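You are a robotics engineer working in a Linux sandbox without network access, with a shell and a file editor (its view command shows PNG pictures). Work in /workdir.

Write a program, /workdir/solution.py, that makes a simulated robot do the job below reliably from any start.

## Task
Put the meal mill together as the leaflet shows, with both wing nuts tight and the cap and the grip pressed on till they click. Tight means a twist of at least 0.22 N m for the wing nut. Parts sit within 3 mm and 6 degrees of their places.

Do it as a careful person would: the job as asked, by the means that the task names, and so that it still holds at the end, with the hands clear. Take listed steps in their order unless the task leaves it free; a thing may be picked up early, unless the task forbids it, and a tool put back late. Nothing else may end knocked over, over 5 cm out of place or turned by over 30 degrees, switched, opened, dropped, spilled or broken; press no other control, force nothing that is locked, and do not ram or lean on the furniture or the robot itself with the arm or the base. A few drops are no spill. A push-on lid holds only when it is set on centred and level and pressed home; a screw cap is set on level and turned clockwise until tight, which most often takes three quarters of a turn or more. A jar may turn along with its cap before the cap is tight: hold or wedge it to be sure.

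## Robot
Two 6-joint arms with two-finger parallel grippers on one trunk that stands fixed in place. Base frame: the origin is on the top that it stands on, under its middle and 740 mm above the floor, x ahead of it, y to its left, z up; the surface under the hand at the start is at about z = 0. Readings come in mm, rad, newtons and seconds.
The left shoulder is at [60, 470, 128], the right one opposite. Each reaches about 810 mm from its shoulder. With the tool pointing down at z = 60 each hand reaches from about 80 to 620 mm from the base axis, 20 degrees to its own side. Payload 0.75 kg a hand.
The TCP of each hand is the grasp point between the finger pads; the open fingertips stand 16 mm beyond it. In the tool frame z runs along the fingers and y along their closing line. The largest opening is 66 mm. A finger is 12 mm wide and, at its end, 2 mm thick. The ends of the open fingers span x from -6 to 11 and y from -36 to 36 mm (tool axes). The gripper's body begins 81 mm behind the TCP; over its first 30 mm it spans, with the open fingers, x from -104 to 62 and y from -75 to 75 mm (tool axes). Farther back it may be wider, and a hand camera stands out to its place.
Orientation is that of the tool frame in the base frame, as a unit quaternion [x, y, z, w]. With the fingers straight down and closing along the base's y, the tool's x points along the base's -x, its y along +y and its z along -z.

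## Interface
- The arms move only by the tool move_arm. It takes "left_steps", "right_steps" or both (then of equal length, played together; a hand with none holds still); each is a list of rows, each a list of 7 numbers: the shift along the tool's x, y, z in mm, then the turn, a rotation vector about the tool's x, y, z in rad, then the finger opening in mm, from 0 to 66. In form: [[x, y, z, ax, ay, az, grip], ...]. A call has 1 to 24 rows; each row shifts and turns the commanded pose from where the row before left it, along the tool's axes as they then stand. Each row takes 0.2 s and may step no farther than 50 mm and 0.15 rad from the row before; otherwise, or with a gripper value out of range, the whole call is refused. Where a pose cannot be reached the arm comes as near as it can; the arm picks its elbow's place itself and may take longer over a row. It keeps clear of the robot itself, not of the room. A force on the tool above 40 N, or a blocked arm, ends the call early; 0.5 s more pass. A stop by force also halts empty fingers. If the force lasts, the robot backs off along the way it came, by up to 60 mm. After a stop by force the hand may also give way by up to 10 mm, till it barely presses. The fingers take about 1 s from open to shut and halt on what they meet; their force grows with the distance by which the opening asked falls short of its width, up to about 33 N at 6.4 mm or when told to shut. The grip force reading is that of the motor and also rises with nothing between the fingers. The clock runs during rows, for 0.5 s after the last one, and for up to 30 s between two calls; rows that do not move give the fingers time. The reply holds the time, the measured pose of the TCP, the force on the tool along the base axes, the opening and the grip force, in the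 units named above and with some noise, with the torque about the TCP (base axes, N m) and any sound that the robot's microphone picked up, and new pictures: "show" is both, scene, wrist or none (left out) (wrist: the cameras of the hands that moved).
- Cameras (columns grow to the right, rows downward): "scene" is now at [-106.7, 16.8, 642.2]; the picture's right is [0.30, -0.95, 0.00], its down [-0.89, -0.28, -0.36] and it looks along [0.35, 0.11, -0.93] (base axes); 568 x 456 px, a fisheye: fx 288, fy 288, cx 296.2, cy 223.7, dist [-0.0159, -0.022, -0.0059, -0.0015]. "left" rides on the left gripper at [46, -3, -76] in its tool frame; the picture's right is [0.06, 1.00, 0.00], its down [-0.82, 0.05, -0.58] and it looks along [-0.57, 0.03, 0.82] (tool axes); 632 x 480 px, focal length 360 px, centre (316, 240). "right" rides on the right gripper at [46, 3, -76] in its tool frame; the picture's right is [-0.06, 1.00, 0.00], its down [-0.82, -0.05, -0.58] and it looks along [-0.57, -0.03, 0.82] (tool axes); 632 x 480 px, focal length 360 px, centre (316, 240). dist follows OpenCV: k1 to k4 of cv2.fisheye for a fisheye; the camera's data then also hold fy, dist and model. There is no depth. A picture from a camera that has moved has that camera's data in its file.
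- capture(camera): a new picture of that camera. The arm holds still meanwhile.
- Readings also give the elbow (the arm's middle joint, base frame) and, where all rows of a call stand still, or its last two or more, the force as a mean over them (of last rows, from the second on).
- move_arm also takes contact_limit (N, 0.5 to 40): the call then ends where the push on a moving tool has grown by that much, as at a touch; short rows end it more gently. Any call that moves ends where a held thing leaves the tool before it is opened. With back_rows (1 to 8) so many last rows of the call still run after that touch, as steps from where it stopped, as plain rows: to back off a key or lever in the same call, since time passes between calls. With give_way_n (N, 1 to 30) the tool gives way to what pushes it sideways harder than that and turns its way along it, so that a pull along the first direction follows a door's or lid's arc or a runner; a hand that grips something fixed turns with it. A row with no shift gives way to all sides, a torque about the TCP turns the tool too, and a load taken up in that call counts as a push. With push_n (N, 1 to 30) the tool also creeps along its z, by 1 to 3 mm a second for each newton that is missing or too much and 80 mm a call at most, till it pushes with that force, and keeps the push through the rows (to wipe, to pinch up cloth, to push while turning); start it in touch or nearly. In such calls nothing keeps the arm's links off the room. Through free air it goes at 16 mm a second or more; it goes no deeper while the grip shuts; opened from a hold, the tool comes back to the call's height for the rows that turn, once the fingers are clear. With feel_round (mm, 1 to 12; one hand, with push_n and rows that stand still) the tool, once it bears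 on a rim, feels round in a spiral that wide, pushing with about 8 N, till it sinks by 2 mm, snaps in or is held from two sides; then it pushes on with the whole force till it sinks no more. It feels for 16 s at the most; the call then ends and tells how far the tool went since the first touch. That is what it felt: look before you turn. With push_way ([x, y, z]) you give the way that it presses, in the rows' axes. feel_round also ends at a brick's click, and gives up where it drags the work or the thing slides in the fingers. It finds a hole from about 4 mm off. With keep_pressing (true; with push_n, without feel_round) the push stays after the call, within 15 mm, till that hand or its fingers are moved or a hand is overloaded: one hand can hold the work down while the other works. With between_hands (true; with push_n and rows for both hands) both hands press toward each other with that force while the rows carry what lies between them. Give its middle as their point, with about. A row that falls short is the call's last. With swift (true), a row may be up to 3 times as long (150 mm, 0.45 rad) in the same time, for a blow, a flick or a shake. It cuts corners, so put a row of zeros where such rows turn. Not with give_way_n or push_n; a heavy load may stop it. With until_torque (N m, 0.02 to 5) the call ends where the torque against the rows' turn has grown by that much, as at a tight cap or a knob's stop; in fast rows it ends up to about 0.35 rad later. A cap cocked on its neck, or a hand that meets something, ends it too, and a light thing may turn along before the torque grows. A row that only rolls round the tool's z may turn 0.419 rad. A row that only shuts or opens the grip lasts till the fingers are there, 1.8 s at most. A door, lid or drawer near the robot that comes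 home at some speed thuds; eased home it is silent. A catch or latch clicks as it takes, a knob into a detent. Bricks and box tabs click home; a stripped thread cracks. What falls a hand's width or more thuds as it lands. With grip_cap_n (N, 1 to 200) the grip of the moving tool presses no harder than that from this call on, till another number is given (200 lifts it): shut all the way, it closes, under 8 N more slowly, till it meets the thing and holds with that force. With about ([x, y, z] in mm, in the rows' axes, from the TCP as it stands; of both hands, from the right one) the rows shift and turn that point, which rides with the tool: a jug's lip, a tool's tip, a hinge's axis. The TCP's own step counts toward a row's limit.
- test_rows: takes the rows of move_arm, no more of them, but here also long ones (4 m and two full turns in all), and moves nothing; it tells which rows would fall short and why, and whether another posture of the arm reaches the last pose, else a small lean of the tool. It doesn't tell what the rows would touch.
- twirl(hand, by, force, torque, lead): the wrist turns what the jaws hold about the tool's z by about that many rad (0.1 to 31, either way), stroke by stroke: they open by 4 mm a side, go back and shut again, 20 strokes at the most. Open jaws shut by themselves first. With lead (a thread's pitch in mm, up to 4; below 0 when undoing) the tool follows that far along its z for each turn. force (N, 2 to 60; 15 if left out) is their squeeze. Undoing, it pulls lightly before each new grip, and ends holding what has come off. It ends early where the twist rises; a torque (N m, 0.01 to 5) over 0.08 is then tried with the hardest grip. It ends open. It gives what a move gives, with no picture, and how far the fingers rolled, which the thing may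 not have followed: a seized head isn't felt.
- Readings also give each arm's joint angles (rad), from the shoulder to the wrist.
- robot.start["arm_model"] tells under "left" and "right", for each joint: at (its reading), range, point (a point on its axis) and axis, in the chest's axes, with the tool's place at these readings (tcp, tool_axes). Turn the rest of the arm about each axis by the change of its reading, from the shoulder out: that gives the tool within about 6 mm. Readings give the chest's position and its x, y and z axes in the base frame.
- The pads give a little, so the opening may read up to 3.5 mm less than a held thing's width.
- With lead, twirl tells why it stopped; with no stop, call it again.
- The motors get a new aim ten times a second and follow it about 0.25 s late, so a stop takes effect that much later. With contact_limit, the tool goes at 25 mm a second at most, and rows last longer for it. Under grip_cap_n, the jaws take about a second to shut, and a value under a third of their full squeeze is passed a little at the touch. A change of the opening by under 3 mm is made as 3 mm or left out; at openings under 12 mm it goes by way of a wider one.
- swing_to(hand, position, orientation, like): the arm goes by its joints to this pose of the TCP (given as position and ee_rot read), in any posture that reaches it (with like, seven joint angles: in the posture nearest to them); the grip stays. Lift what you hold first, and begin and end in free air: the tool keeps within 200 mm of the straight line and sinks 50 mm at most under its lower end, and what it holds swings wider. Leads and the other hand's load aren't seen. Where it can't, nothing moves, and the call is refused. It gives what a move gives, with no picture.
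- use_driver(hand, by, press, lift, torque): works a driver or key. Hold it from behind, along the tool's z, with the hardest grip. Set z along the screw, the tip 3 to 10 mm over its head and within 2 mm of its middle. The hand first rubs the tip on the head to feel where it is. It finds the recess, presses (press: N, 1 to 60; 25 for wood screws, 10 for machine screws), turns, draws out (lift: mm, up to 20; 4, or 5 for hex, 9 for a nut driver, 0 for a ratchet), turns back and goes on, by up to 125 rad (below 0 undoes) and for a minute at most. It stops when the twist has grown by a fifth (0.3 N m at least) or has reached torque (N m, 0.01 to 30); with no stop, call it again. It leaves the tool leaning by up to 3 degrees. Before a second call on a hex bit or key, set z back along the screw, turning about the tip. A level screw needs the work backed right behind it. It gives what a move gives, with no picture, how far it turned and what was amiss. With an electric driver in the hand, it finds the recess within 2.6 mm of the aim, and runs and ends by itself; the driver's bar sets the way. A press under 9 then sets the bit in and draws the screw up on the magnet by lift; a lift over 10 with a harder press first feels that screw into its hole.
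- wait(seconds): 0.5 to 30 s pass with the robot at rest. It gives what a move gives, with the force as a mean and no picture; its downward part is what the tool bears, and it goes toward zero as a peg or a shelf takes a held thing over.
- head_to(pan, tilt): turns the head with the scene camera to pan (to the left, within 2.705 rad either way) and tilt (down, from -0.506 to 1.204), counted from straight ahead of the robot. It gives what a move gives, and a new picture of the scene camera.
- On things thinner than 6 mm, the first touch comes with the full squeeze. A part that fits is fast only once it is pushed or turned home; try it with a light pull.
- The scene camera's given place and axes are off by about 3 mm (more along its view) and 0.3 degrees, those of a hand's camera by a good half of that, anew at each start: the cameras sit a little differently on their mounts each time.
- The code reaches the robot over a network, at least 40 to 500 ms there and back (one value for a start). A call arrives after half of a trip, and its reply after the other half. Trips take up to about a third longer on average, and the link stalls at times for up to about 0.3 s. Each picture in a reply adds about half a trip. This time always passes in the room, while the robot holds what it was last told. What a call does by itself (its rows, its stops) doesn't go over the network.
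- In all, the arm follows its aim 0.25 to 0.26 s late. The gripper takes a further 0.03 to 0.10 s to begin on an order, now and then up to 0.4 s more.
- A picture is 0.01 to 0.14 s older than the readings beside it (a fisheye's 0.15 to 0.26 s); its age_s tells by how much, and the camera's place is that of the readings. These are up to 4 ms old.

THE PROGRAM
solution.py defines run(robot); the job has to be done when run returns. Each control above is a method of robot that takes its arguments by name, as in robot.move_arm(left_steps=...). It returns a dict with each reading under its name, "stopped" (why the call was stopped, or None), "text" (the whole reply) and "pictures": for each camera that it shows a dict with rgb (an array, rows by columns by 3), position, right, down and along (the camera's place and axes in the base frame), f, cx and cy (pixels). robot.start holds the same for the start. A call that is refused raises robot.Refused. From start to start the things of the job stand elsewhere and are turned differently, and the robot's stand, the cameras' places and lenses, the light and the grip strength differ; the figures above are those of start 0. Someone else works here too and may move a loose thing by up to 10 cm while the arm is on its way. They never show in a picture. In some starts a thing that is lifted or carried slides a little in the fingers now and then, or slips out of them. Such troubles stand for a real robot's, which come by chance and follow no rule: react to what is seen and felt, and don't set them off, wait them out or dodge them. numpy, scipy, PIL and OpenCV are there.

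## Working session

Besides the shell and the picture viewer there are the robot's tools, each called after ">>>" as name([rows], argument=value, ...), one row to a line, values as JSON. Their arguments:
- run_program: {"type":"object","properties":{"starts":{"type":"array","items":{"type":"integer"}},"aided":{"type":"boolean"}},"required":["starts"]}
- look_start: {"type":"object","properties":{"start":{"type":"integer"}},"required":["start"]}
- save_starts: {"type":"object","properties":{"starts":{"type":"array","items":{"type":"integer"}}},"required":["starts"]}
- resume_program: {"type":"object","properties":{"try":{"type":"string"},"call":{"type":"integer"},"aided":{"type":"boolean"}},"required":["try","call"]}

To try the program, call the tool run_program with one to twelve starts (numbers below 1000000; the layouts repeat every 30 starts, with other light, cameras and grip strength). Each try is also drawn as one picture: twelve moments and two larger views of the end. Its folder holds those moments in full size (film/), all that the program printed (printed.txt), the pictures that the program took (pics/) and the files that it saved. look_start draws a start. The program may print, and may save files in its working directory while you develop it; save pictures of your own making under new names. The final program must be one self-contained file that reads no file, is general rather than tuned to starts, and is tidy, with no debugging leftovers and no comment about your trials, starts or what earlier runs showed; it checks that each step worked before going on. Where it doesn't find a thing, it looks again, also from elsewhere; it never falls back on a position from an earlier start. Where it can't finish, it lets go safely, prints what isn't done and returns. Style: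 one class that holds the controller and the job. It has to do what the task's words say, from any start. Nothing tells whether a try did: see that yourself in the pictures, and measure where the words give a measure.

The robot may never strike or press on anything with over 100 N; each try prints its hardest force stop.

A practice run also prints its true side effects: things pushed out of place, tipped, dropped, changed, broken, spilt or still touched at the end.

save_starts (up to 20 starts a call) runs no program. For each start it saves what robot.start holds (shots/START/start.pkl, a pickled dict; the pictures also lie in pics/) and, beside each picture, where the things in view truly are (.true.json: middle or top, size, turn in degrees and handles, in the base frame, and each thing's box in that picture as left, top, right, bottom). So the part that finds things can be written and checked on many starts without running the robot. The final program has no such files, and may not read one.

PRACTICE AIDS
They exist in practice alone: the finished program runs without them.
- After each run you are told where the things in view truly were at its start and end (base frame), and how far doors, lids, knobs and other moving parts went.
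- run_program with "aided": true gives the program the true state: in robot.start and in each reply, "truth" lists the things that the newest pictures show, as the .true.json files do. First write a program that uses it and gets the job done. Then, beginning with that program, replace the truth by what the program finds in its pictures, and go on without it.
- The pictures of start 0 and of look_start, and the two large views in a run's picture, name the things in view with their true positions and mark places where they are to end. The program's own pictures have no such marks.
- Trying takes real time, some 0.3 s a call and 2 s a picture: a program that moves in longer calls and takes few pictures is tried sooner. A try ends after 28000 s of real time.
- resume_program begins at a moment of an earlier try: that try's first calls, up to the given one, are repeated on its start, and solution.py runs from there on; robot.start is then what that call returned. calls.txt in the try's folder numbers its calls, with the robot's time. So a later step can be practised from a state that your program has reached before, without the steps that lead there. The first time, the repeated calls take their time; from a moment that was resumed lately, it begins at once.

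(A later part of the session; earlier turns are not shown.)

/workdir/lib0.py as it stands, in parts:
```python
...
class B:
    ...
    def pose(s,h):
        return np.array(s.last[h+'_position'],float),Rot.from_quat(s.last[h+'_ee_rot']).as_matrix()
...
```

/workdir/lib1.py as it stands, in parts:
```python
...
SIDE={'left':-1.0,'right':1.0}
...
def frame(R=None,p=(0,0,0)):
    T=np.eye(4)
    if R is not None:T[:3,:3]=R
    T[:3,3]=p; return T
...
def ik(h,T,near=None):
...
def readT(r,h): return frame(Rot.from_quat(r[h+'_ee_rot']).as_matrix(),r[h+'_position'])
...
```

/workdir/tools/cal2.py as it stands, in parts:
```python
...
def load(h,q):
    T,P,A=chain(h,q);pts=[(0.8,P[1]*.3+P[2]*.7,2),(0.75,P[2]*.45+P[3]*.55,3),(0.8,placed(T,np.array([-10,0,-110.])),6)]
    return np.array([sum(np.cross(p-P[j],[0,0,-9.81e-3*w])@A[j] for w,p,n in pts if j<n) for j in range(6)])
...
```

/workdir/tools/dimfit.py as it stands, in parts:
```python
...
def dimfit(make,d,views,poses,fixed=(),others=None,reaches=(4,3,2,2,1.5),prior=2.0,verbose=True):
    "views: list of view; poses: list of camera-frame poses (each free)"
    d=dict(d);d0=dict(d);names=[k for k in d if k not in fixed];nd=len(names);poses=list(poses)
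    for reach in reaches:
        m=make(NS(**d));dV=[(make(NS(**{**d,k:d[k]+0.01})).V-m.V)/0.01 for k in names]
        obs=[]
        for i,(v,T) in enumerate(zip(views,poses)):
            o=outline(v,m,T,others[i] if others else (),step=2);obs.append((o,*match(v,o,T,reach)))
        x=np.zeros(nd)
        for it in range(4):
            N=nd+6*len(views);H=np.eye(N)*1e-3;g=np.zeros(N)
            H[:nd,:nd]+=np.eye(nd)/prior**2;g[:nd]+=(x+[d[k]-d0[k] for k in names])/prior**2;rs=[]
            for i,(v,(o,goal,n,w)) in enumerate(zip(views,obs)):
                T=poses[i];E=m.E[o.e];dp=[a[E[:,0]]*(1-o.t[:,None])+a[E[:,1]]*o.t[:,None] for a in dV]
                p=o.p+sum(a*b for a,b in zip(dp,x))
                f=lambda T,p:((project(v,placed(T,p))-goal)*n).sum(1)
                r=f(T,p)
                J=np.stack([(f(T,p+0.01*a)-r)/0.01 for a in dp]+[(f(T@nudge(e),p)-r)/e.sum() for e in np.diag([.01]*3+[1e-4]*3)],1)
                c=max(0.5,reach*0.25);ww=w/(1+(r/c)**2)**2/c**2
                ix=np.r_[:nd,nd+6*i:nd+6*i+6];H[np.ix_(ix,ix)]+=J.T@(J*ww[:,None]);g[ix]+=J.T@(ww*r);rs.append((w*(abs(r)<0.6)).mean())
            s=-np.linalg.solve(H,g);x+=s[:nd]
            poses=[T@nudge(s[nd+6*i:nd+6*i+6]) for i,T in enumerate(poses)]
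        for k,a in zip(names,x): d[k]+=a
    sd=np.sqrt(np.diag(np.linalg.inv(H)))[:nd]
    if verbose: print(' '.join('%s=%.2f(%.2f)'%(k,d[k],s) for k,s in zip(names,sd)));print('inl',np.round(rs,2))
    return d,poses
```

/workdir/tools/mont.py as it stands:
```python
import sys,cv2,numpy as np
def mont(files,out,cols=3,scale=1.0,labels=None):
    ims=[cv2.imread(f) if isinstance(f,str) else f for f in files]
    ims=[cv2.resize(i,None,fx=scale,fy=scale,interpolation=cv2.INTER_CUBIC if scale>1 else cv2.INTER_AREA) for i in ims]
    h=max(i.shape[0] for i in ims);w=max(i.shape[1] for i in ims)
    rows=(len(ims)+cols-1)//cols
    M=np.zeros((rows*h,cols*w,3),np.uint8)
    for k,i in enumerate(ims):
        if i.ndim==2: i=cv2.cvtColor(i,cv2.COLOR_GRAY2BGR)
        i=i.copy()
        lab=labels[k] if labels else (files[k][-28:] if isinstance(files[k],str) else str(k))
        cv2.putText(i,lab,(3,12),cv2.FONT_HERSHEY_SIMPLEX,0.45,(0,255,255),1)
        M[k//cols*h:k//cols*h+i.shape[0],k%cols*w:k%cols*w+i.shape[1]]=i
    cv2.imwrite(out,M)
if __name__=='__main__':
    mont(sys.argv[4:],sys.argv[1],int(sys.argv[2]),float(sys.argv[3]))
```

View /workdir/view/a.png

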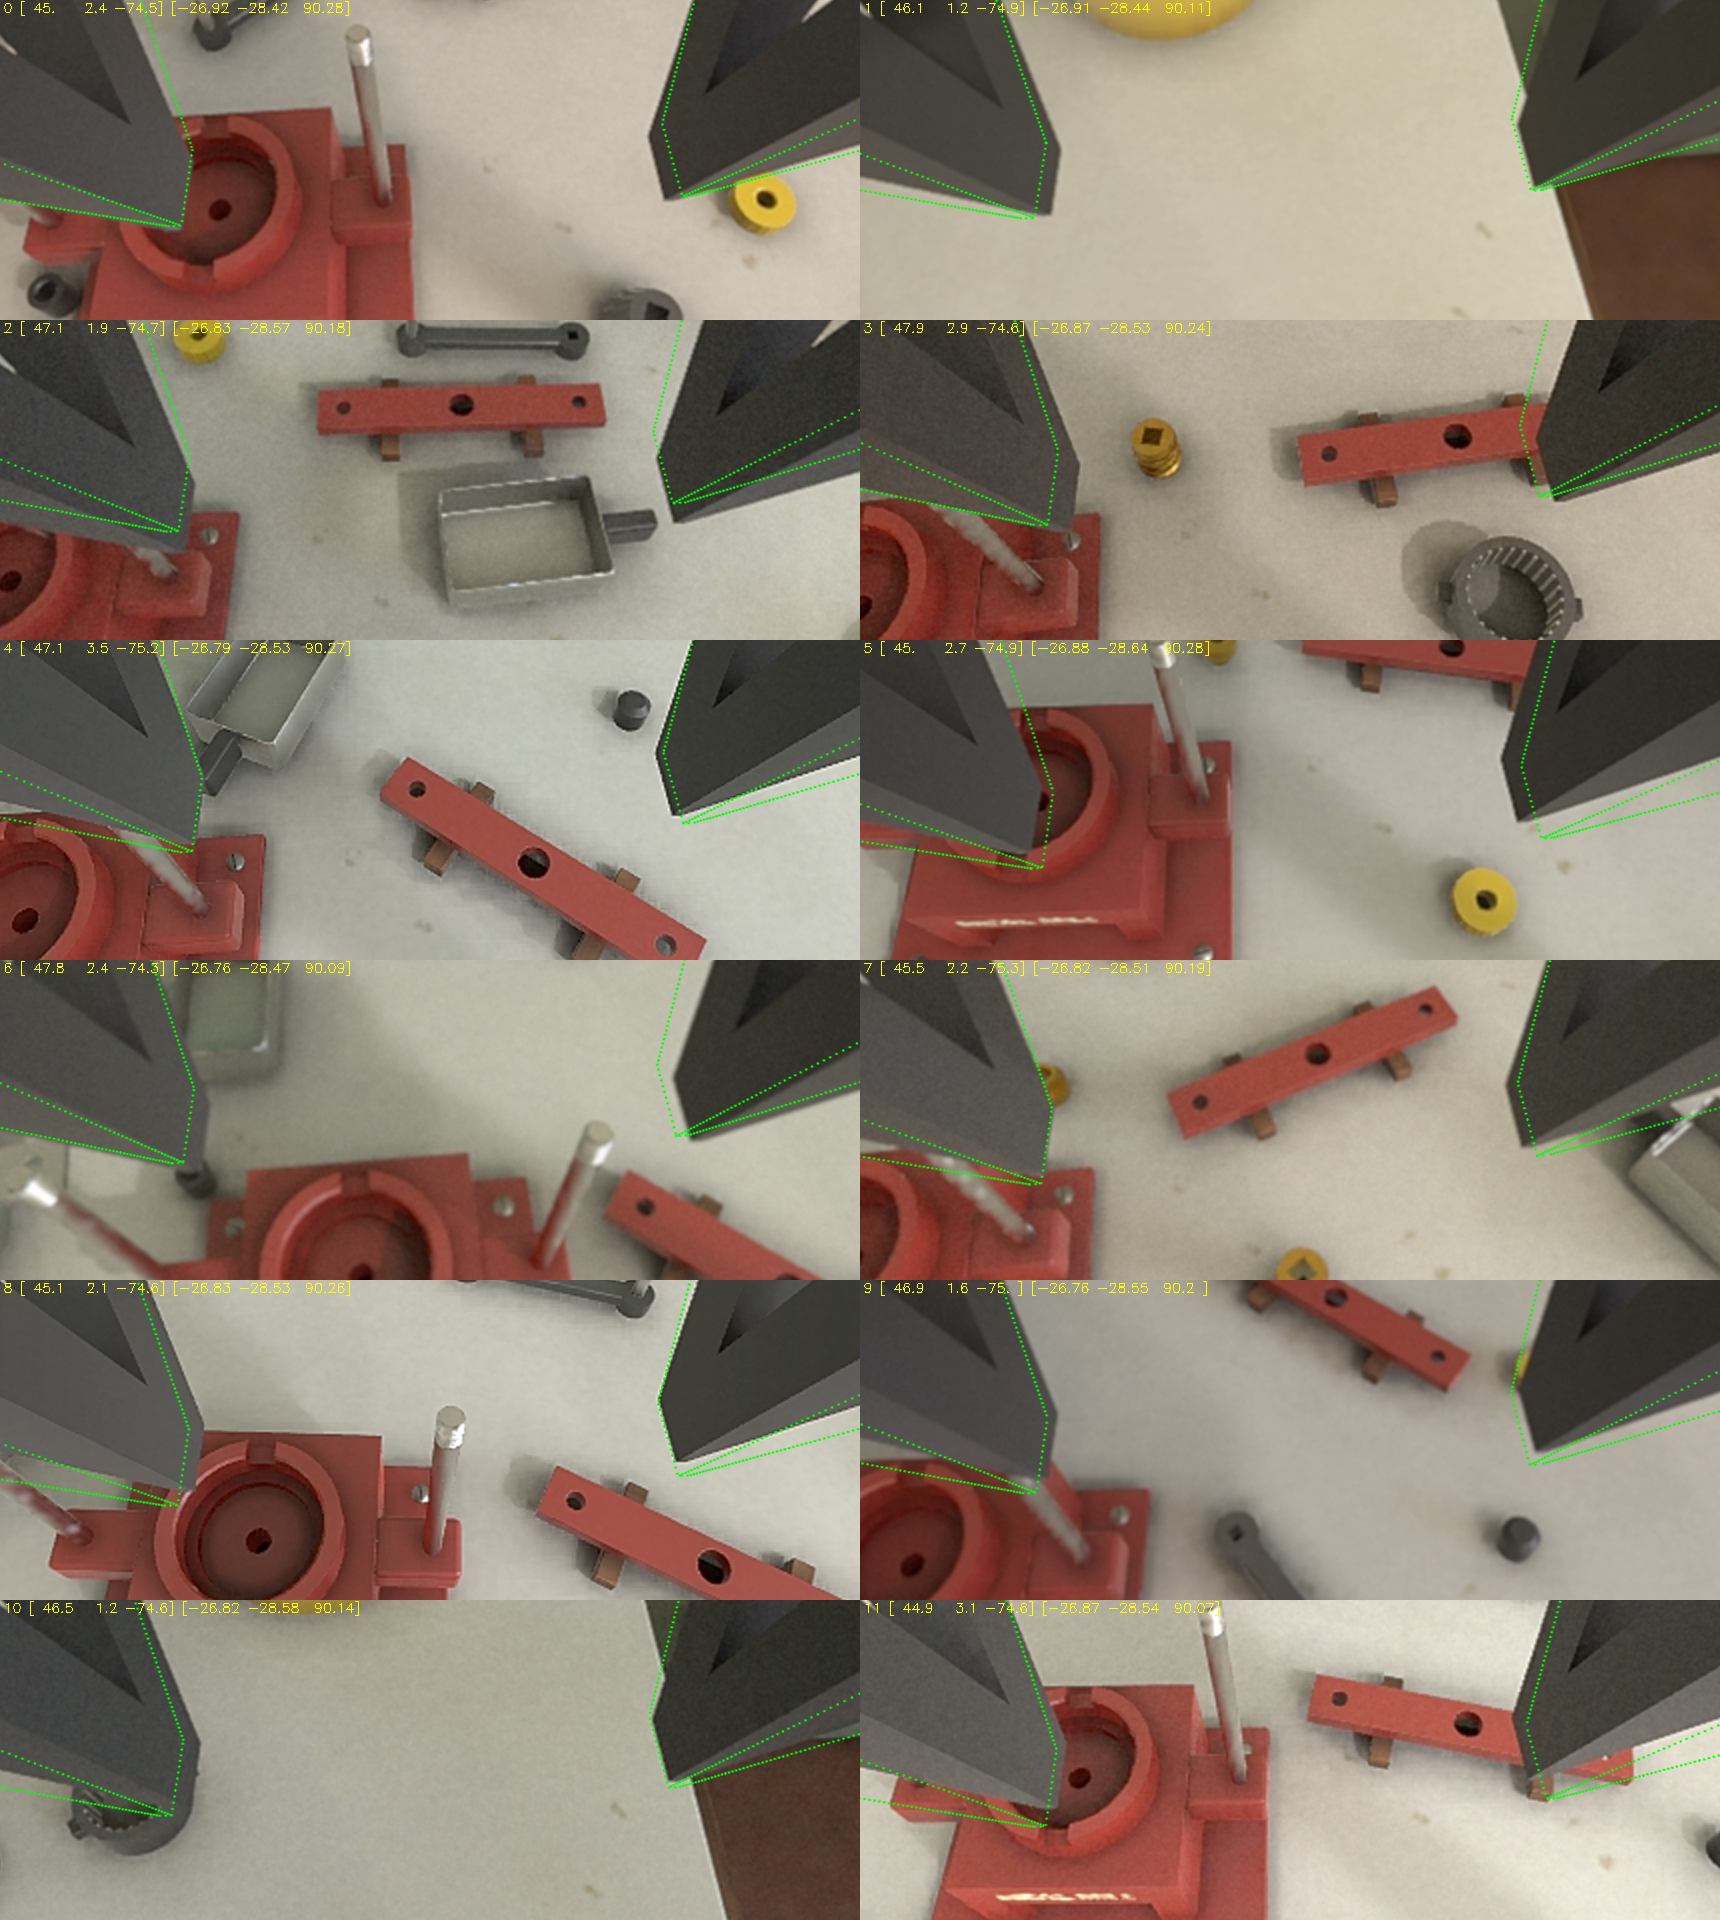

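```bash
cd /workdir && cat tools/fric.py; cat runs/008_start2/solution.py; cat > tools/fric2.py <<'E'
from cal2 import *
np.set_printoptions(precision=2,suppress=True,linewidth=200)
for name in ('008_start2','008_start7','008_start12'):
    L=pickle.load(open(f'runs/{name}/log.pkl','rb'))
    for h in SIDE:
        R=[r for r in L[1:] if r.get('hand')==h and 'cmd' in r and h+'_position' in r and 'out of reach' not in r['text']]
        qc=np.array([ik(h,r['cmd']) for r in R]);qm=np.array([ik(h,readT(r,h)) for r in R]);tau=np.array([load(h,q) for q in qm])
        dq=np.diff(qc,axis=0);lag=(qc-qm)[1:]*1e3;tau=tau[1:];out=[]
        for j in range(6):
            k=abs(dq[:,j])>0.05;A=np.c_[np.sign(dq[k,j]),tau[k,j],np.ones(k.sum())]
            x=np.linalg.lstsq(A,lag[k,j],rcond=None)[0];out.append('f%.1f g%.1f c%.1f sd%.1f'%(*x,(A@x-lag[k,j]).std()))
        print(name,h,len(R),' | '.join(out))
print({k:np.array(v).tolist() for k,v in L[3]['pictures'][L[3]['hand']].items() if k!='rgb'} if L[3]['pictures'] else '')
E
python tools/fric2.py
```

```text
import sys; sys.path.insert(0,'/workdir')
from lib1 import *
L=pickle.load(open(sys.argv[1],'rb'))
W=np.full((2*400,6*300,3),255,np.uint8)
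for hi,h in enumerate(SIDE):
    S=[r for r in L if r.get('tag')=='small' and r['hand']==h]
    qc=np.array([ik(h,r['cmd']) for r in S]);qm=np.array([readq(r,h) for r in S])
    x=(qc[1:]-qm[:-1])*1e3;y=(qm[1:]-qc[1:])*1e3
    for j in range(6):
        o=np.array([j*300+150,hi*400+200])
        cv2.line(W,(o[0]-140,o[1]),(o[0]+140,o[1]),(200,200,200));cv2.line(W,(o[0],o[1]-190),(o[0],o[1]+190),(200,200,200))
        for k in range(-18,19,2): cv2.line(W,(o[0]-3,o[1]+k*10),(o[0]+3,o[1]+k*10),(150,150,150))
        for k in range(-60,61,10): cv2.line(W,(o[0]+k*2,o[1]-3),(o[0]+k*2,o[1]+3),(150,150,150))
        for a,b,r,r0 in zip(x[:,j],y[:,j],S[1:],S[:-1]):
            cv2.circle(W,(int(o[0]+a*2),int(o[1]-b*10)),3,(0,0,255) if r['clock']-r0['clock']<1.0 else (255,0,0),-1)
cv2.imwrite('view/a.png',W)
import sys,os
sys.path[:0]=['/workdir','/workdir/tools']
from mill1 import *
def run(robot):
    b=B(robot);b.verbose=False
    m=make(NS(**pickle.load(open('/workdir/mill_d.pkl','rb'))))
    q,M=find_mill(view(robot.start['pictures']['scene']),m)
    rng=np.random.default_rng(1)
    for h in SIDE:
        s=SIDE[h];b.go(h,frame(down(50*s),[200,-380*s,320]))
    for h in SIDE:
        s=SIDE[h];n=0
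        for tr in range(3000):
            tgt=M[:3,3]+[0,0,60]+rng.normal(size=3)*[30,30,10]
            T=camview(h,tgt,rng.uniform(220,450),s*rng.uniform(-40,150),rng.uniform(15,80))
            T[:3,:3]=T[:3,:3]@rz(rng.normal()*0.15)
            p=T[:3,3];q=ik(h,T)
            if not okq(q,0.1) or abs(q[4])<0.4 or p[2]<250 or p[0]<130 or p[0]>430 or T[2,2]>-0.6: continue
            W=p-T[:3,2]*200
            if np.hypot(W[0]+60,W[1])<170 or (W[0]>430): continue
            if b.go(h,T,show='wrist',hold=2,step=40) is None: continue
            b.log[-1]['M']=M
            n+=1
            if n==26:break
        b.go(h,frame(down(50*s),[200,-380*s,320]))
    b.dump()
008_start2 left 28 f3.9 g0.0 c-8.9 sd5.4 | f9.8 g-3.6 c9.9 sd5.1 | f6.4 g-6.2 c16.8 sd8.1 | f2.3 g11.8 c13.5 sd3.7 | f3.3 g24.3 c-3.2 sd4.3 | f5.6 g1674.2 c-4.5 sd5.7
008_start2 right 28 f0.5 g0.0 c-0.6 sd4.7 | f10.2 g-4.6 c17.5 sd5.8 | f6.6 g-60.2 c215.1 sd11.0 | f3.7 g44.6 c3.4 sd2.6 | f0.9 g27.0 c-3.9 sd4.9 | f3.2 g-850.8 c1.7 sd3.8
008_start7 left 28 f4.8 g0.0 c-12.6 sd4.9 | f7.7 g-2.1 c3.5 sd6.5 | f9.0 g-33.2 c112.3 sd9.3 | f0.6 g13.7 c19.0 sd3.2 | f-0.1 g-0.3 c1.1 sd6.0 | f5.2 g608.4 c-8.2 sd5.6
008_start7 right 28 f3.4 g0.0 c-3.3 sd4.5 | f10.9 g-4.4 c20.3 sd6.4 | f7.3 g-46.6 c162.3 sd13.4 | f3.5 g37.2 c3.5 sd4.0 | f-0.1 g42.9 c-3.7 sd6.9 | f5.7 g-33.6 c-0.9 sd3.5
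008_start12 left 28 f3.6 g0.0 c-1.3 sd3.1 | f7.9 g-3.7 c16.0 sd6.0 | f7.2 g-32.8 c117.0 sd7.5 | f2.1 g44.0 c1.4 sd3.6 | f1.9 g32.9 c-7.1 sd4.8 | f5.8 g588.9 c-1.6 sd3.0
008_start12 right 28 f-0.3 g0.0 c2.8 sd5.3 | f10.5 g-2.9 c19.9 sd4.9 | f7.6 g-13.6 c39.4 sd8.9 | f4.5 g45.6 c-2.2 sd5.0 | f1.8 g7.7 c2.5 sd4.2 | f4.2 g-13.7 c3.1 sd5.1
{'position': [361.7, 291.7, 408.2], 'right': [0.9998, 0.0007, -0.0179], 'down': [0.012, -0.7696, 0.6384], 'along': [-0.0133, -0.6385, -0.7695], 'f': 360.4, 'cx': 316.0, 'cy': 240.0, 'age_s': 0.038}
```

```bash
mkdir -p /workdir/src && cd /workdir/src && cat > a_geo.py <<'E'
"""Puts the meal mill together with two arms, by sight and by touch.

Lengths are in mm and angles in rad. A pose is a 4x4 frame in the robot's base frame.
The parts are known as meshes, which are fitted to the edges in the pictures. The arms
are calibrated on the mill's body, so all planning is done in true poses.
"""
from itertools import product
from types import SimpleNamespace as Record

import cv2
import numpy as np
from numpy import pi, radians
from numpy.linalg import inv, norm
from scipy.optimize import least_squares
from scipy.sparse.csgraph import dijkstra
from scipy.spatial import ConvexHull
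from scipy.spatial.transform import Rotation

# ---------------------------------------------------------------------------- frames


def spin(axis, angle):
    """The frame, or stack of frames, turned about axis 0, 1 or 2."""
    angle = np.asarray(angle, float)
    out = np.tile(np.eye(4), angle.shape + (1, 1))
    a, b = (axis + 1) % 3, (axis + 2) % 3
    out[..., a, a] = out[..., b, b] = np.cos(angle)
    out[..., b, a], out[..., a, b] = np.sin(angle), -np.sin(angle)
    return out


def rx(angle):
    return spin(0, angle)


def ry(angle):
    return spin(1, angle)


def rz(angle):
    return spin(2, angle)


def shift(x=0.0, y=0.0, z=0.0):
    """The frame, or stack of frames, shifted by x, y and z."""
    offset = np.stack(np.broadcast_arrays(x, y, z), -1)
    out = np.tile(np.eye(4), offset.shape[:-1] + (1, 1))
    out[..., :3, 3] = offset
    return out


def nudge(step):
    """The frame for a shift and a rotation vector."""
    out = shift(*step[:3])
    out[:3, :3] = Rotation.from_rotvec(step[3:]).as_matrix()
    return out


def step_of(pose):
    """The shift and the rotation vector of a frame or of a stack of frames."""
    turn = Rotation.from_matrix(pose[..., :3, :3]).as_rotvec()
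    return np.concatenate([pose[..., :3, 3], turn], -1)


def placed(pose, points):
    return np.asarray(points, float) @ pose[:3, :3].T + pose[:3, 3]


def unit(vectors):
    return vectors / (norm(vectors, axis=-1, keepdims=True) + 1e-12)


def between(first, last, count):
    """Poses in even steps along the straight way; the last is included, the first is not."""
    step = step_of(inv(first) @ last)
    return np.array([first @ nudge(step * (i + 1) / count) for i in range(count)])


def pointing(yaw, pitch):
    """The tool's axes with the fingers down, leant towards the heading yaw by pitch."""
    return rz(yaw) @ ry(pi - np.asarray(pitch))


# ------------------------------------------------------------------------------ arms

SIDE = {'left': -1.0, 'right': 1.0}
OTHER = {'left': 'right', 'right': 'left'}
SHOULDER = {hand: np.array([60.0, -470.0 * side, 128.0]) for hand, side in SIDE.items()}
UPPER_ARM, ELBOW_BEND, FOREARM, HAND_LENGTH = 305.88, 0.19595, 300.0, 199.75
JOINT_LOW = np.array([-2.9, -1.7, 0.12, -2.95, 0.3, -2.95])
JOINT_HIGH = np.array([2.9, 1.17, 3.0, 2.95, 2.14, 2.95])
JOINT_FRICTION = np.array([4.0, 9.0, 7.0, 3.0, 3.0, 5.0]) * 1e-3
JOINT_LEVER = np.array([450.0, 450.0, 350.0, 200.0, 200.0, 130.0])
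FULL_OPENING = 66.0


def links(hand, joints):
    """The frames of the elbow, the wrist and the tool."""
    side, q = SIDE[hand], np.moveaxis(np.asarray(joints, float), -1, 0)
    elbow = shift(*SHOULDER[hand]) @ rz(side * q[0]) @ ry(q[1] + ELBOW_BEND) @ shift(z=UPPER_ARM)
    wrist = elbow @ ry(q[2] - ELBOW_BEND - pi / 2) @ shift(x=FOREARM)
    tool = wrist @ rx(side * q[3]) @ ry(q[4]) @ rx(side * q[5]) @ ry(pi / 2) @ shift(z=HAND_LENGTH)
    return elbow, wrist, tool


def forward(hand, joints):
    return links(hand, joints)[2]


def backward(hand, pose):
    """The joints for a tool pose or a stack of them; NaN where it is too far."""
    side = SIDE[hand]
    x, y, z = np.moveaxis(pose[..., :3, 3] - pose[..., :3, 2] * HAND_LENGTH - SHOULDER[hand], -1, 0)
    heading, span = np.arctan2(y, x), np.sqrt(x * x + y * y + z * z)
    with np.errstate(invalid='ignore'):
        inner = np.arccos((UPPER_ARM**2 + span**2 - FOREARM**2) / (2 * UPPER_ARM * span))
        elbow = np.arccos((UPPER_ARM**2 + FOREARM**2 - span**2) / (2 * UPPER_ARM * FOREARM))
    lift, bend = np.arctan2(np.hypot(x, y), z) - inner - ELBOW_BEND, pi - elbow + ELBOW_BEND
    m = ry(pi / 2 - lift - bend) @ rz(-heading) @ pose @ ry(-pi / 2)
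    return np.stack([side * heading, lift, bend, side * np.arctan2(m[..., 1, 0], -m[..., 2, 0]),
                     np.arccos(np.clip(m[..., 0, 0], -1, 1)),
                     side * np.arctan2(m[..., 0, 1], m[..., 0, 2])], -1)


def joint_room(joints):
    """How far the joints are from their nearest limit; negative where there is no solution."""
    return np.nan_to_num(np.minimum(joints - JOINT_LOW, JOINT_HIGH - joints).min(-1), nan=-1.0)


# ---------------------------------------------------------------------------- meshes
# A loft is a stack of closed rings of points, an array of rings by points by 3.


def circle(radius, z, count=24):
    angle = np.arange(count) * 2 * pi / count
    radius *= 1 + (pi / count) ** 2 / 3
    return np.c_[radius * np.cos(angle), radius * np.sin(angle), np.full(count, float(z))]


def square(width, z, count=24):
    ring = circle(1.0, z, count)
    ring[:, :2] *= width / 2 / abs(ring[:, :2]).max(1, keepdims=True)
    return ring


def lathe(*profile, count=24):
    """A turned shape, from (radius, z) pairs or ready rings, going out, up and in again."""
    return np.array([circle(*ring, count) if len(ring) == 2 else ring for ring in profile])


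def capped(*rings):
    ends = [np.broadcast_to(ring.mean(0), ring.shape) for ring in (rings[0], rings[-1])]
    return np.array([ends[0], *rings, ends[1]])


def rectangle(x0, x1, y0, y1, z):
    return np.array([(x0, y0, z), (x1, y0, z), (x1, y1, z), (x0, y1, z)], float)


def prism(corners, z0, z1):
    return capped(*(np.c_[corners, np.full(len(corners), float(z))] for z in (z0, z1)))


def box(x0, x1, y0, y1, z0, z1):
    return capped(rectangle(x0, x1, y0, y1, z0), rectangle(x0, x1, y0, y1, z1))


def mouth(ring, x=0.0, y=0.0):
    """The rim of a hole in an upward face."""
    top = ring + (x, y, 0.01)
    return np.array([top - (0, 0, 0.2), top, np.broadcast_to(top.mean(0), top.shape)])


def both_ways(*lofts):
    return [placed(rz(angle), loft) for loft in lofts for angle in (0, pi)]


def solid(*lofts):
    """The mesh of some lofts: corners, triangles, and edges with their two faces' normals."""
    corners, triangles, edges, normals, start = [], [], [], [], 0
    for loft in lofts:
        index = start + np.arange(loft[..., 0].size).reshape(loft.shape[:2])
        beside, next_point = np.roll(index, -1, 1), np.roll(loft, -1, 1)
        faces = unit(np.cross(next_point[1:] - loft[:-1], loft[1:] - next_point[:-1]))
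        triangles += [np.dstack([index[:-1], beside[:-1], beside[1:]]),
                      np.dstack([index[:-1], beside[1:], index[1:]])]
        edges += [np.dstack([index[:-1], index[1:]]), np.dstack([index[1:-1], beside[1:-1]])]
        normals += [np.stack([np.roll(faces, 1, 1), faces], 2), np.stack([faces[:-1], faces[1:]], 2)]
        if np.allclose(loft[0], loft[-1]):
            edges.append(np.c_[index[0], beside[0]])
            normals.append(np.stack([faces[-1], faces[0]], 1))
        corners.append(loft.reshape(-1, 3))
        start += index.size
    corners = np.concatenate(corners)
    triangles = np.concatenate([t.reshape(-1, 3) for t in triangles])
    edges = np.concatenate([e.reshape(-1, 2) for e in edges])
    normals = np.concatenate([n.reshape(-1, 2, 3) for n in normals])
    a, b, c = corners[triangles.T]
    flatness = (normals[:, 0] * normals[:, 1]).sum(1)
    keep = ((norm(corners[edges[:, 0]] - corners[edges[:, 1]], axis=1) > 1e-6)
            & (flatness < 0.99999) & (norm(normals, axis=2).min(1) > 0.5))
    return Record(corners=corners, triangles=triangles[norm(np.cross(b - a, c - a), axis=1) > 1e-6],
                  edges=edges[keep], normals=normals[keep], sharp=flatness[keep] < 0.8)


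def cloud_of(mesh, spacing=4.0):
    """Points spread evenly over a mesh."""
    points = []
    for triangle in mesh.corners[mesh.triangles]:
        count = int(norm(triangle - triangle[[1, 2, 0]], axis=1).max() / spacing) + 1
        u, v = np.array(np.triu_indices(count + 1)) / count
        points.append(np.c_[u, v - u, 1 - v] @ triangle)
    points = np.concatenate(points)
    return points[np.unique(np.round(points / spacing), axis=0, return_index=True)[1]]
E
cat > c_see.py <<'E'


# -------------------------------------------------------------------------- pictures


def project(view, points):
    """The pixels of points that are given in the camera's frame."""
    if view.dist is None:
        return points[..., :2] / points[..., 2:] * view.focal + view.centre
    angle = np.arctan2(norm(points[..., :2], axis=-1, keepdims=True), points[..., 2:])
    radius = angle * np.polyval([*view.dist[::-1], 1], angle**2)
    return unit(points[..., :2]) * radius * view.focal + view.centre


def pixels_of(view, points):
    return project(view, placed(inv(view.pose), points))


def ground(view, pixels, z=0.0):
    """Where the rays through some pixels meet the level z."""
    flat = (np.asarray(pixels, float) - view.centre) / view.focal
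    if view.dist is not None:
        angle = radius = norm(flat, axis=-1, keepdims=True)
        for _ in range(8):
            angle = np.minimum(radius / np.polyval([*view.dist[::-1], 1], angle**2), 1.5)
        flat = unit(flat) * np.tan(angle)
    rays = np.concatenate([flat, np.ones_like(flat[..., :1])], -1) @ view.pose[:3, :3].T
    return view.pose[:3, 3] + rays * (z - view.pose[2, 3]) / np.minimum(rays[..., 2:], -1e-6)


def in_picture(view, pixels, border=4):
    size = np.array(view.image.shape[1::-1])
    return ((pixels >= border) & (pixels < size - border - 1)).all(-1)


def facing(mesh, pose):
    """The triangles that face the camera, of a mesh posed in the camera's frame."""
    triangles = placed(pose, mesh.corners)[mesh.triangles]
    a, b, c = triangles.transpose(1, 0, 2)
    return triangles[((np.cross(b - a, c - a) * a).sum(1) < 0) & (triangles[..., 2].min(1) > 1)]


def hidden(points, triangles):
    """Which points lie behind any of the triangles, both in the camera's frame."""
    out = np.zeros(len(points), bool)
    if not len(points):
        return out
    spots, flat = points[:, :2] / points[:, 2:], triangles[..., :2] / triangles[..., 2:]
    near = ((flat.max(1) > spots.min(0)) & (flat.min(1) < spots.max(0))).all(1)
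    flat, depths = flat[near], triangles[near, :, 2]
    low, high, x, y = flat.min(1), flat.max(1), spots[:, :1], spots[:, 1:]
    i, j = np.nonzero((x > low[:, 0]) & (x < high[:, 0]) & (y > low[:, 1]) & (y < high[:, 1]))
    d = flat[j] - spots[i, None]
    share = d[:, [1, 2, 0], 0] * d[:, [2, 0, 1], 1] - d[:, [1, 2, 0], 1] * d[:, [2, 0, 1], 0]
    share /= share.sum(1, keepdims=True) - 1e-18
    depth = 1 / ((share / depths[j]).sum(1) + 1e-12)
    out[i[(share.min(1) >= 0) & (depth < points[i, 2] - 0.7)]] = True
    return out


def outline(view, mesh, pose, screens=(), spacing=3.0):
    """Points along the edges that a camera sees of a mesh, with their pixels and normals."""
    seen = inv(view.pose) @ pose
    starts, ends = placed(seen, mesh.corners)[mesh.edges.T]
    front = (mesh.normals @ seen[:3, :3].T * starts[:, None]).sum(2) < 0
    shown = (front[:, 0] != front[:, 1]) | (mesh.sharp & front.all(1))
    edge = np.nonzero(shown & (starts[:, 2] > 5) & (ends[:, 2] > 5))[0]
    lengths = norm(project(view, starts[edge]) - project(view, ends[edge]), axis=1).clip(1e-6, 900)
    marks = np.arange(spacing / 2, lengths.sum(), spacing)
    which = np.searchsorted(lengths.cumsum(), marks)
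    edge, share = edge[which], 1 - (lengths.cumsum()[which] - marks) / lengths[which]
    points = starts[edge] + (ends - starts)[edge] * share[:, None]
    keep = np.nonzero(in_picture(view, project(view, points)))[0]
    keep = keep[~hidden(points[keep], np.concatenate([facing(mesh, seen), *screens]))]
    edge, share, points = edge[keep], share[keep], points[keep]
    pixels = project(view, points)
    along = unit(project(view, points + 0.1 * unit(ends - starts)[edge]) - pixels)
    return Record(points=placed(inv(seen), points), pixels=pixels, edge=edge, share=share,
                  normals=along[:, ::-1] * (-1, 1))


def find_edges(view, line, reach):
    """For each point of an outline the likeliest edge across it, and that edge's weight."""
    steps = np.arange(-reach - 1, reach + 1.01, 0.5)
    across = line.pixels[:, None] + steps[:, None] * line.normals[:, None]
    along = (line.normals[:, ::-1] * (1, -1))[:, None]
    colours = sum(cv2.remap(view.image, (across + k * along).astype(np.float32), None, cv2.INTER_LINEAR,
                            borderMode=cv2.BORDER_REPLICATE) for k in (-1.5, 0, 1.5)) / 3
    slope = 100 * norm(colours[:, 2:] - colours[:, :-2], axis=2) / (colours[:, 1:-1].mean(2) + 40)
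    before, here, after, steps = slope[:, :-2], slope[:, 1:-1], slope[:, 2:], steps[2:-2]
    merit = (here >= before) * (here > after) * np.sqrt(here) * np.exp(-0.5 * (steps / (0.6 * reach)) ** 2)
    best = np.arange(len(merit)), merit.argmax(1)
    curve = np.minimum(before[best] - 2 * here[best] + after[best], -1e-6)
    offset = np.clip(steps[best[1]] + 0.25 * (before[best] - after[best]) / curve, -reach, reach)
    weight = np.clip((here[best] - 2.5) / 8, 0, 1) * (merit[best] > 0)
    return line.pixels + offset[:, None] * line.normals, weight


def loose(item, sigma, pivot=None):
    """Lets refine move a thing or a view: sigma holds for the axes of the frame pivot."""
    pivot = shift(*item.pose[:3, 3]) if pivot is None else pivot
    return Record(item=item, pivot=pivot, rest=inv(pivot) @ item.pose, step=np.zeros(6),
                  sigma=np.maximum(sigma, 1e-6))


def refine(views, things, freedoms, reaches=(6, 4, 3, 2, 2), screens=()):
    """Moves the loose things and views till the things' outlines lie on the pictures' edges.

    Each thing is left with its count of outline points and the share of them that fit.
    """
    prior = np.concatenate([free.sigma for free in freedoms]) ** -2.0
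    for reach in reaches:
        matches = []
        for view in views:
            faces = [(t, facing(t.mesh, inv(view.pose) @ t.pose)) for t in (*things, *screens)]
            for thing in things:
                line = outline(view, thing.mesh, thing.pose,
                               [*view.screens, *(f for t, f in faces if t is not thing)])
                if len(line.points):
                    matches.append((view, thing, line, *find_edges(view, line, reach)))
        scale = max(0.5, reach / 4)
        for _ in range(3):
            for thing in things:
                thing.count = thing.hits = 0
            normal, pull = np.diag(prior), prior * np.concatenate([free.step for free in freedoms])
            for view, thing, line, goal, weight in matches:
                world = placed(thing.pose, line.points)
                miss = ((pixels_of(view, world + np.r_[np.zeros((1, 3)), 0.01 * np.eye(3)][:, None]) - goal)
                        * line.normals).sum(2)
                miss, slope = miss[0], (miss[1:] - miss[0]).T / 0.01
                jacobian = np.zeros((len(miss), len(freedoms), 6))
                for i, free in enumerate(freedoms):
                    if free.item is thing or free.item is view:
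                        push = slope @ free.pivot[:3, :3] * (1 if free.item is thing else -1)
                        lever = placed(inv(free.pivot), world) - free.step[:3]
                        jacobian[:, i] = np.c_[push, np.cross(lever, push)]
                jacobian = jacobian.reshape(len(miss), -1)
                trust = weight / (1 + (miss / scale) ** 2) ** 2 / (3 * scale**2)
                normal += jacobian.T @ (jacobian * trust[:, None])
                pull += jacobian.T @ (trust * miss)
                thing.count += len(miss)
                thing.hits += weight[abs(miss) < 0.9].sum()
            for free, change in zip(freedoms, np.linalg.solve(normal, pull).reshape(-1, 6)):
                free.step = free.step - change
                free.item.pose = free.pivot @ nudge(free.step) @ free.rest
    for thing in things:
        thing.fit = thing.hits / max(thing.count, 20)


def edge_map(image):
    """For each pixel the direction of its edge, as a vector of twice the angle."""
    gx, gy = (cv2.Sobel(image, cv2.CV_32F, *way) / 8 for way in ((1, 0), (0, 1)))
    xx, xy, yy = (gx * gx).sum(2), (gx * gy).sum(2), (gy * gy).sum(2)
    strength = np.clip((100 * np.sqrt(xx + yy) / (image.mean(2) + 40) - 2.5) / 10, 0, 1)
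    weight = strength / (np.hypot(xx - yy, 2 * xy) + 1e-6)
    return cv2.GaussianBlur(np.dstack([(xx - yy) * weight, 2 * xy * weight]), (0, 0), 0.8)


def silhouette(view, triangles):
    """The mask that some triangles, in the camera's frame, cover in the picture."""
    mask = np.zeros(view.image.shape[:2], np.uint8)
    for corners in np.round(project(view, triangles).clip(-2000, 2000) * 16).astype(np.int32):
        cv2.fillConvexPoly(mask, corners, 1, shift=4)
    return mask


def best_shift(view, mesh, pose, reach, paint=None, colour=None):
    """The shift in pixels at which a posed mesh matches the picture best, and how well.

    The match counts the edges and, given a map of a colour, how that fills the mesh paint.
    """
    line = outline(view, mesh, pose, view.screens, spacing=2.0)
    if len(line.pixels) < 12:
        return np.zeros(2), 0.0
    spots = np.round(line.pixels).astype(int)
    low, size = spots.min(0) - 4, np.ptp(spots, axis=0) + 9
    nx, ny = line.normals.T
    pattern = np.zeros((size[1], size[0], 3), np.float32)
    np.add.at(pattern, tuple((spots - low).T[::-1]), np.c_[nx * nx - ny * ny, 2 * nx * ny, 0 * nx] / len(nx))

    def window(layer, grow):
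        return cv2.warpAffine(layer, np.c_[np.eye(2), grow - low], tuple(map(int, size + 2 * grow)))

    layers = np.dstack([window(view.edges, reach), window(view.clear if colour is None else colour, reach)])
    if colour is not None:
        mask, clear = window(silhouette(view, facing(paint, inv(view.pose) @ pose)), 0), window(view.clear, 0)
        inside = cv2.erode(mask, np.ones((3, 3))) * clear
        around = (cv2.dilate(mask, np.ones((7, 7))) - mask) * clear
        pattern[..., 2] = inside / (inside.sum() + 1) - around / (around.sum() + 1)
        pattern /= 2
    scores = cv2.matchTemplate(layers, pattern, cv2.TM_CCORR)
    y, x = np.unravel_index(scores.argmax(), scores.shape)
    return np.array([x - reach, y - reach], float), float(scores[y, x])
E
cd /workdir && cat > tools/dev.py <<'E'
"""dev helpers: load the pieces in src/ as one namespace, draw overlays, fit dimensions"""
import sys,glob,pickle,os,time,json
sys.path[:0]=['/workdir','/workdir/tools']
for _f in sorted(glob.glob('/workdir/src/[a-z]_*.py')):
    exec(compile(open(_f).read(),_f,'exec'))
from mont import mont
np.set_printoptions(precision=2,suppress=True,linewidth=200)
def cam_pose(p):
    T=shift(*p['position']);T[:3,:3]=Rotation.from_matrix(np.array([p['right'],p['down'],p['along']]).T).as_matrix();return T
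def read_pose(r,h):
    T=shift(*r[h+'_position']);T[:3,:3]=Rotation.from_quat(r[h+'_ee_rot']).as_matrix();return T
def raw_view(p,pose=None,screens=()):
    image=cv2.GaussianBlur(p['rgb'].astype(np.float32),(0,0),0.7)
    return Record(image=image,rgb=p['rgb'],focal=p['f'],centre=np.array([p['cx'],p['cy']])-0.5,dist=p.get('dist'),pose=cam_pose(p) if pose is None else pose,screens=list(screens),edges=edge_map(image),clear=np.ones(image.shape[:2],np.float32))
def draw(v,things,s=2,crop=None,gam=0.75,at=None,screens=(),dots=True):
    src=getattr(v,'rgb',None);src=v.image if src is None else src
    im=cv2.resize((255*(src[:,:,::-1]/255)**gam).astype(np.uint8),None,fx=s,fy=s,interpolation=cv2.INTER_CUBIC);allu=[]
    F=[(t,facing(t.mesh,inv(v.pose)@t.pose)) for t in (*things,*screens)]
    for k,t in enumerate(things):
        u=outline(v,t.mesh,t.pose,[*v.screens,*(f for a,f in F if a is not t)],spacing=7/s).pixels;allu.append(u)
        if dots:
            for x,y in (u+0.5)*s-0.5: cv2.circle(im,(int(x*16),int(y*16)),9,[(0,255,0),(255,0,255),(255,255,0)][k%3],-1,cv2.LINE_AA,4)
    if crop:
        cw,ch=(crop,crop) if np.isscalar(crop) else crop
        u=pixels_of(v,np.array([at])) if at is not None else allu[0] if allu and len(allu[0]) else np.array([[316,240]])
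        c=((u.min(0)+u.max(0))/2*s).astype(int);x0=int(np.clip(c[0]-cw//2,0,max(0,im.shape[1]-cw)));y0=int(np.clip(c[1]-ch//2,0,max(0,im.shape[0]-ch)));im=im[y0:y0+ch,x0:x0+cw]
    return np.ascontiguousarray(im if v.dist is not None else im[::-1,::-1])
def dimfit(make,d,views,poses,fixed=(),reaches=(4,3,2,2,1.5),prior=2.0,sig=(3,3,3,.02,.02,.02),verbose=True,poses0=None):
    "each view has its own world pose of the thing, with a prior sig in the thing's axes"
    d=dict(d);d0=dict(d);names=[k for k in d if k not in fixed];nd=len(names);P0=list(poses0 or poses);poses=list(poses);W=np.array(sig,float)**-2
    for reach in reaches:
        m=make(Record(**d));dV=[(make(Record(**{**d,k:d[k]+0.01})).corners-m.corners)/0.01 for k in names];obs=[]
        for v,T in zip(views,poses):
            o=outline(v,m,T,v.screens,2);obs.append((o,*find_edges(v,o,reach)) if len(o.points) else None)
        x=np.zeros(nd)
        for it in range(4):
            N=nd+6*len(views);H=np.zeros((N,N));g=np.zeros(N)
            H[:nd,:nd]+=np.eye(nd)/prior**2;g[:nd]+=(x+[d[k]-d0[k] for k in names])/prior**2;rs=[]
            for i,(v,ob) in enumerate(zip(views,obs)):
                T=poses[i];k=np.arange(nd+6*i,nd+6*i+6);H[k,k]+=W;g[k]+=W*step_of(inv(P0[i])@T)
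                if ob is None: continue
                o,goal,w=ob;E=m.edges[o.edge];dp=[a[E[:,0]]*(1-o.share[:,None])+a[E[:,1]]*o.share[:,None] for a in dV]
                p=o.points+sum(a*b for a,b in zip(dp,x))
                f=lambda T,p:((pixels_of(v,placed(T,p))-goal)*o.normals).sum(1)
                r=f(T,p)
                J=np.stack([(f(T,p+0.01*a)-r)/0.01 for a in dp]+[(f(T@nudge(e),p)-r)/e.sum() for e in np.diag([.01]*3+[1e-4]*3)],1)
                c=max(0.5,reach*0.25);ww=w/(1+(r/c)**2)**2/c**2/4
                ix=np.r_[:nd,k];H[np.ix_(ix,ix)]+=J.T@(J*ww[:,None]);g[ix]+=J.T@(ww*r);rs.append((w*(abs(r)<0.9)).mean())
            s=-np.linalg.solve(H,g);x+=s[:nd]
            poses=[T@nudge(s[nd+6*i:nd+6*i+6]) for i,T in enumerate(poses)]
        for k,a in zip(names,x): d[k]+=a
    sd=np.sqrt(np.diag(inv(H)))[:nd]
    if verbose: print(' '.join('%s=%.2f(%.2f)'%(k,d[k],s) for k,s in zip(names,sd)));print('fit',np.round(rs,2))
    return d,poses
E
cat > tools/fing.py <<'E'
from dev import *
def make(d,o=66):
    out=[]
    for s in(-1,1):
        rings=[rectangle(x0,x1,*sorted((s*(o/2+y0),s*(o/2+y1))),z) for z,x0,x1,y0,y1 in((-30,d.a0,d.a1,d.b0,d.b1),(16,d.x0,d.x1,d.y0,d.y1))]
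        out.append(capped(*rings))
    return solid(*out)
D=dict(a0=-19.5,a1=20,b0=2.3,b1=17.5,x0=-2,x1=9,y0=0,y1=1.5)
for h in SIDE:
    V=[];P=[];m=make(Record(**D))
    for s in range(30):
        r=pickle.load(open(f'shots/{s}/start.pkl','rb'));v=raw_view(r['pictures'][h]);v.pose=inv(read_pose(r,h))@v.pose
        u,sc=best_shift(v,m,np.eye(4),15);V.append(v);P.append(shift(*(v.pose[:3,:2]@u*100/360)))
    d,P=dimfit(make,D,V,P,reaches=(8,6,4,3,2,2,1.5),sig=(1.2,1.2,1.2,.002,.002,.002),prior=5,poses0=[np.eye(4)]*30)
    S=np.array([step_of(p) for p in P]);print(S.mean(0),S.std(0)*[1,1,1,1e3,1e3,1e3]);print(S[:12,:3].T)
    m=make(Record(**d))
mont([draw(V[k],[Record(mesh=m,pose=P[k])],2)[:760] for k in(2,6)],'view/a.png',1)
E
python tools/fing.py
```

```text
a0=-20.90(0.37) a1=18.10(0.25) b0=2.68(0.16) b1=18.98(0.23) x0=-0.89(0.25) x1=8.12(0.23) y0=0.14(0.08) y1=1.92(0.10)
fit [0.09 0.38 0.33 0.24 0.33 0.39 0.32 0.33 0.37 0.38 0.39 0.41 0.4  0.42 0.3  0.34 0.41 0.31 0.41 0.38 0.36 0.38 0.32 0.45 0.13 0.41 0.41 0.27 0.4  0.31]
[-0.01 -0.29  0.06 -0.    0.   -0.  ] [1.45 1.7  0.91 1.04 1.26 1.58]
[[-0.87 -0.17  1.42  1.01  0.75 -2.2   2.3   0.77  2.12  1.97 -1.36 -1.97]
 [-2.04  0.56 -2.36  3.3   0.25 -0.58 -2.63 -2.71 -1.69 -2.63 -1.84  0.91]
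 [-0.15  0.31 -0.18  1.12  1.17 -0.65  0.66 -0.16 -0.05  0.73  0.46 -1.02]]
a0=-20.13(0.37) a1=18.27(0.25) b0=2.37(0.16) b1=19.12(0.24) x0=-0.29(0.25) x1=8.52(0.23) y0=-0.53(0.08) y1=1.27(0.10)
fit [0.4  0.38 0.39 0.36 0.41 0.4  0.31 0.32 0.38 0.34 0.35 0.26 0.39 0.37 0.27 0.43 0.39 0.28 0.41 0.39 0.39 0.41 0.42 0.33 0.41 0.31 0.37 0.24 0.33 0.36]
[-0.    0.63  0.07  0.   -0.    0.  ] [1.37 1.59 1.03 0.84 1.26 1.85]
[[ 0.2  -0.05  2.72  1.13 -0.7  -1.57  1.3  -0.87 -1.6  -0.85 -0.41 -2.2 ]
 [ 1.36 -1.17 -0.24 -2.12  0.73  2.54 -1.74  1.19 -0.83 -1.15 -0.81  0.6 ]
 [ 1.4   0.05  1.61  0.72 -0.44 -0.96  0.62 -0.37 -0.07 -1.33 -0.21 -1.26]]
```

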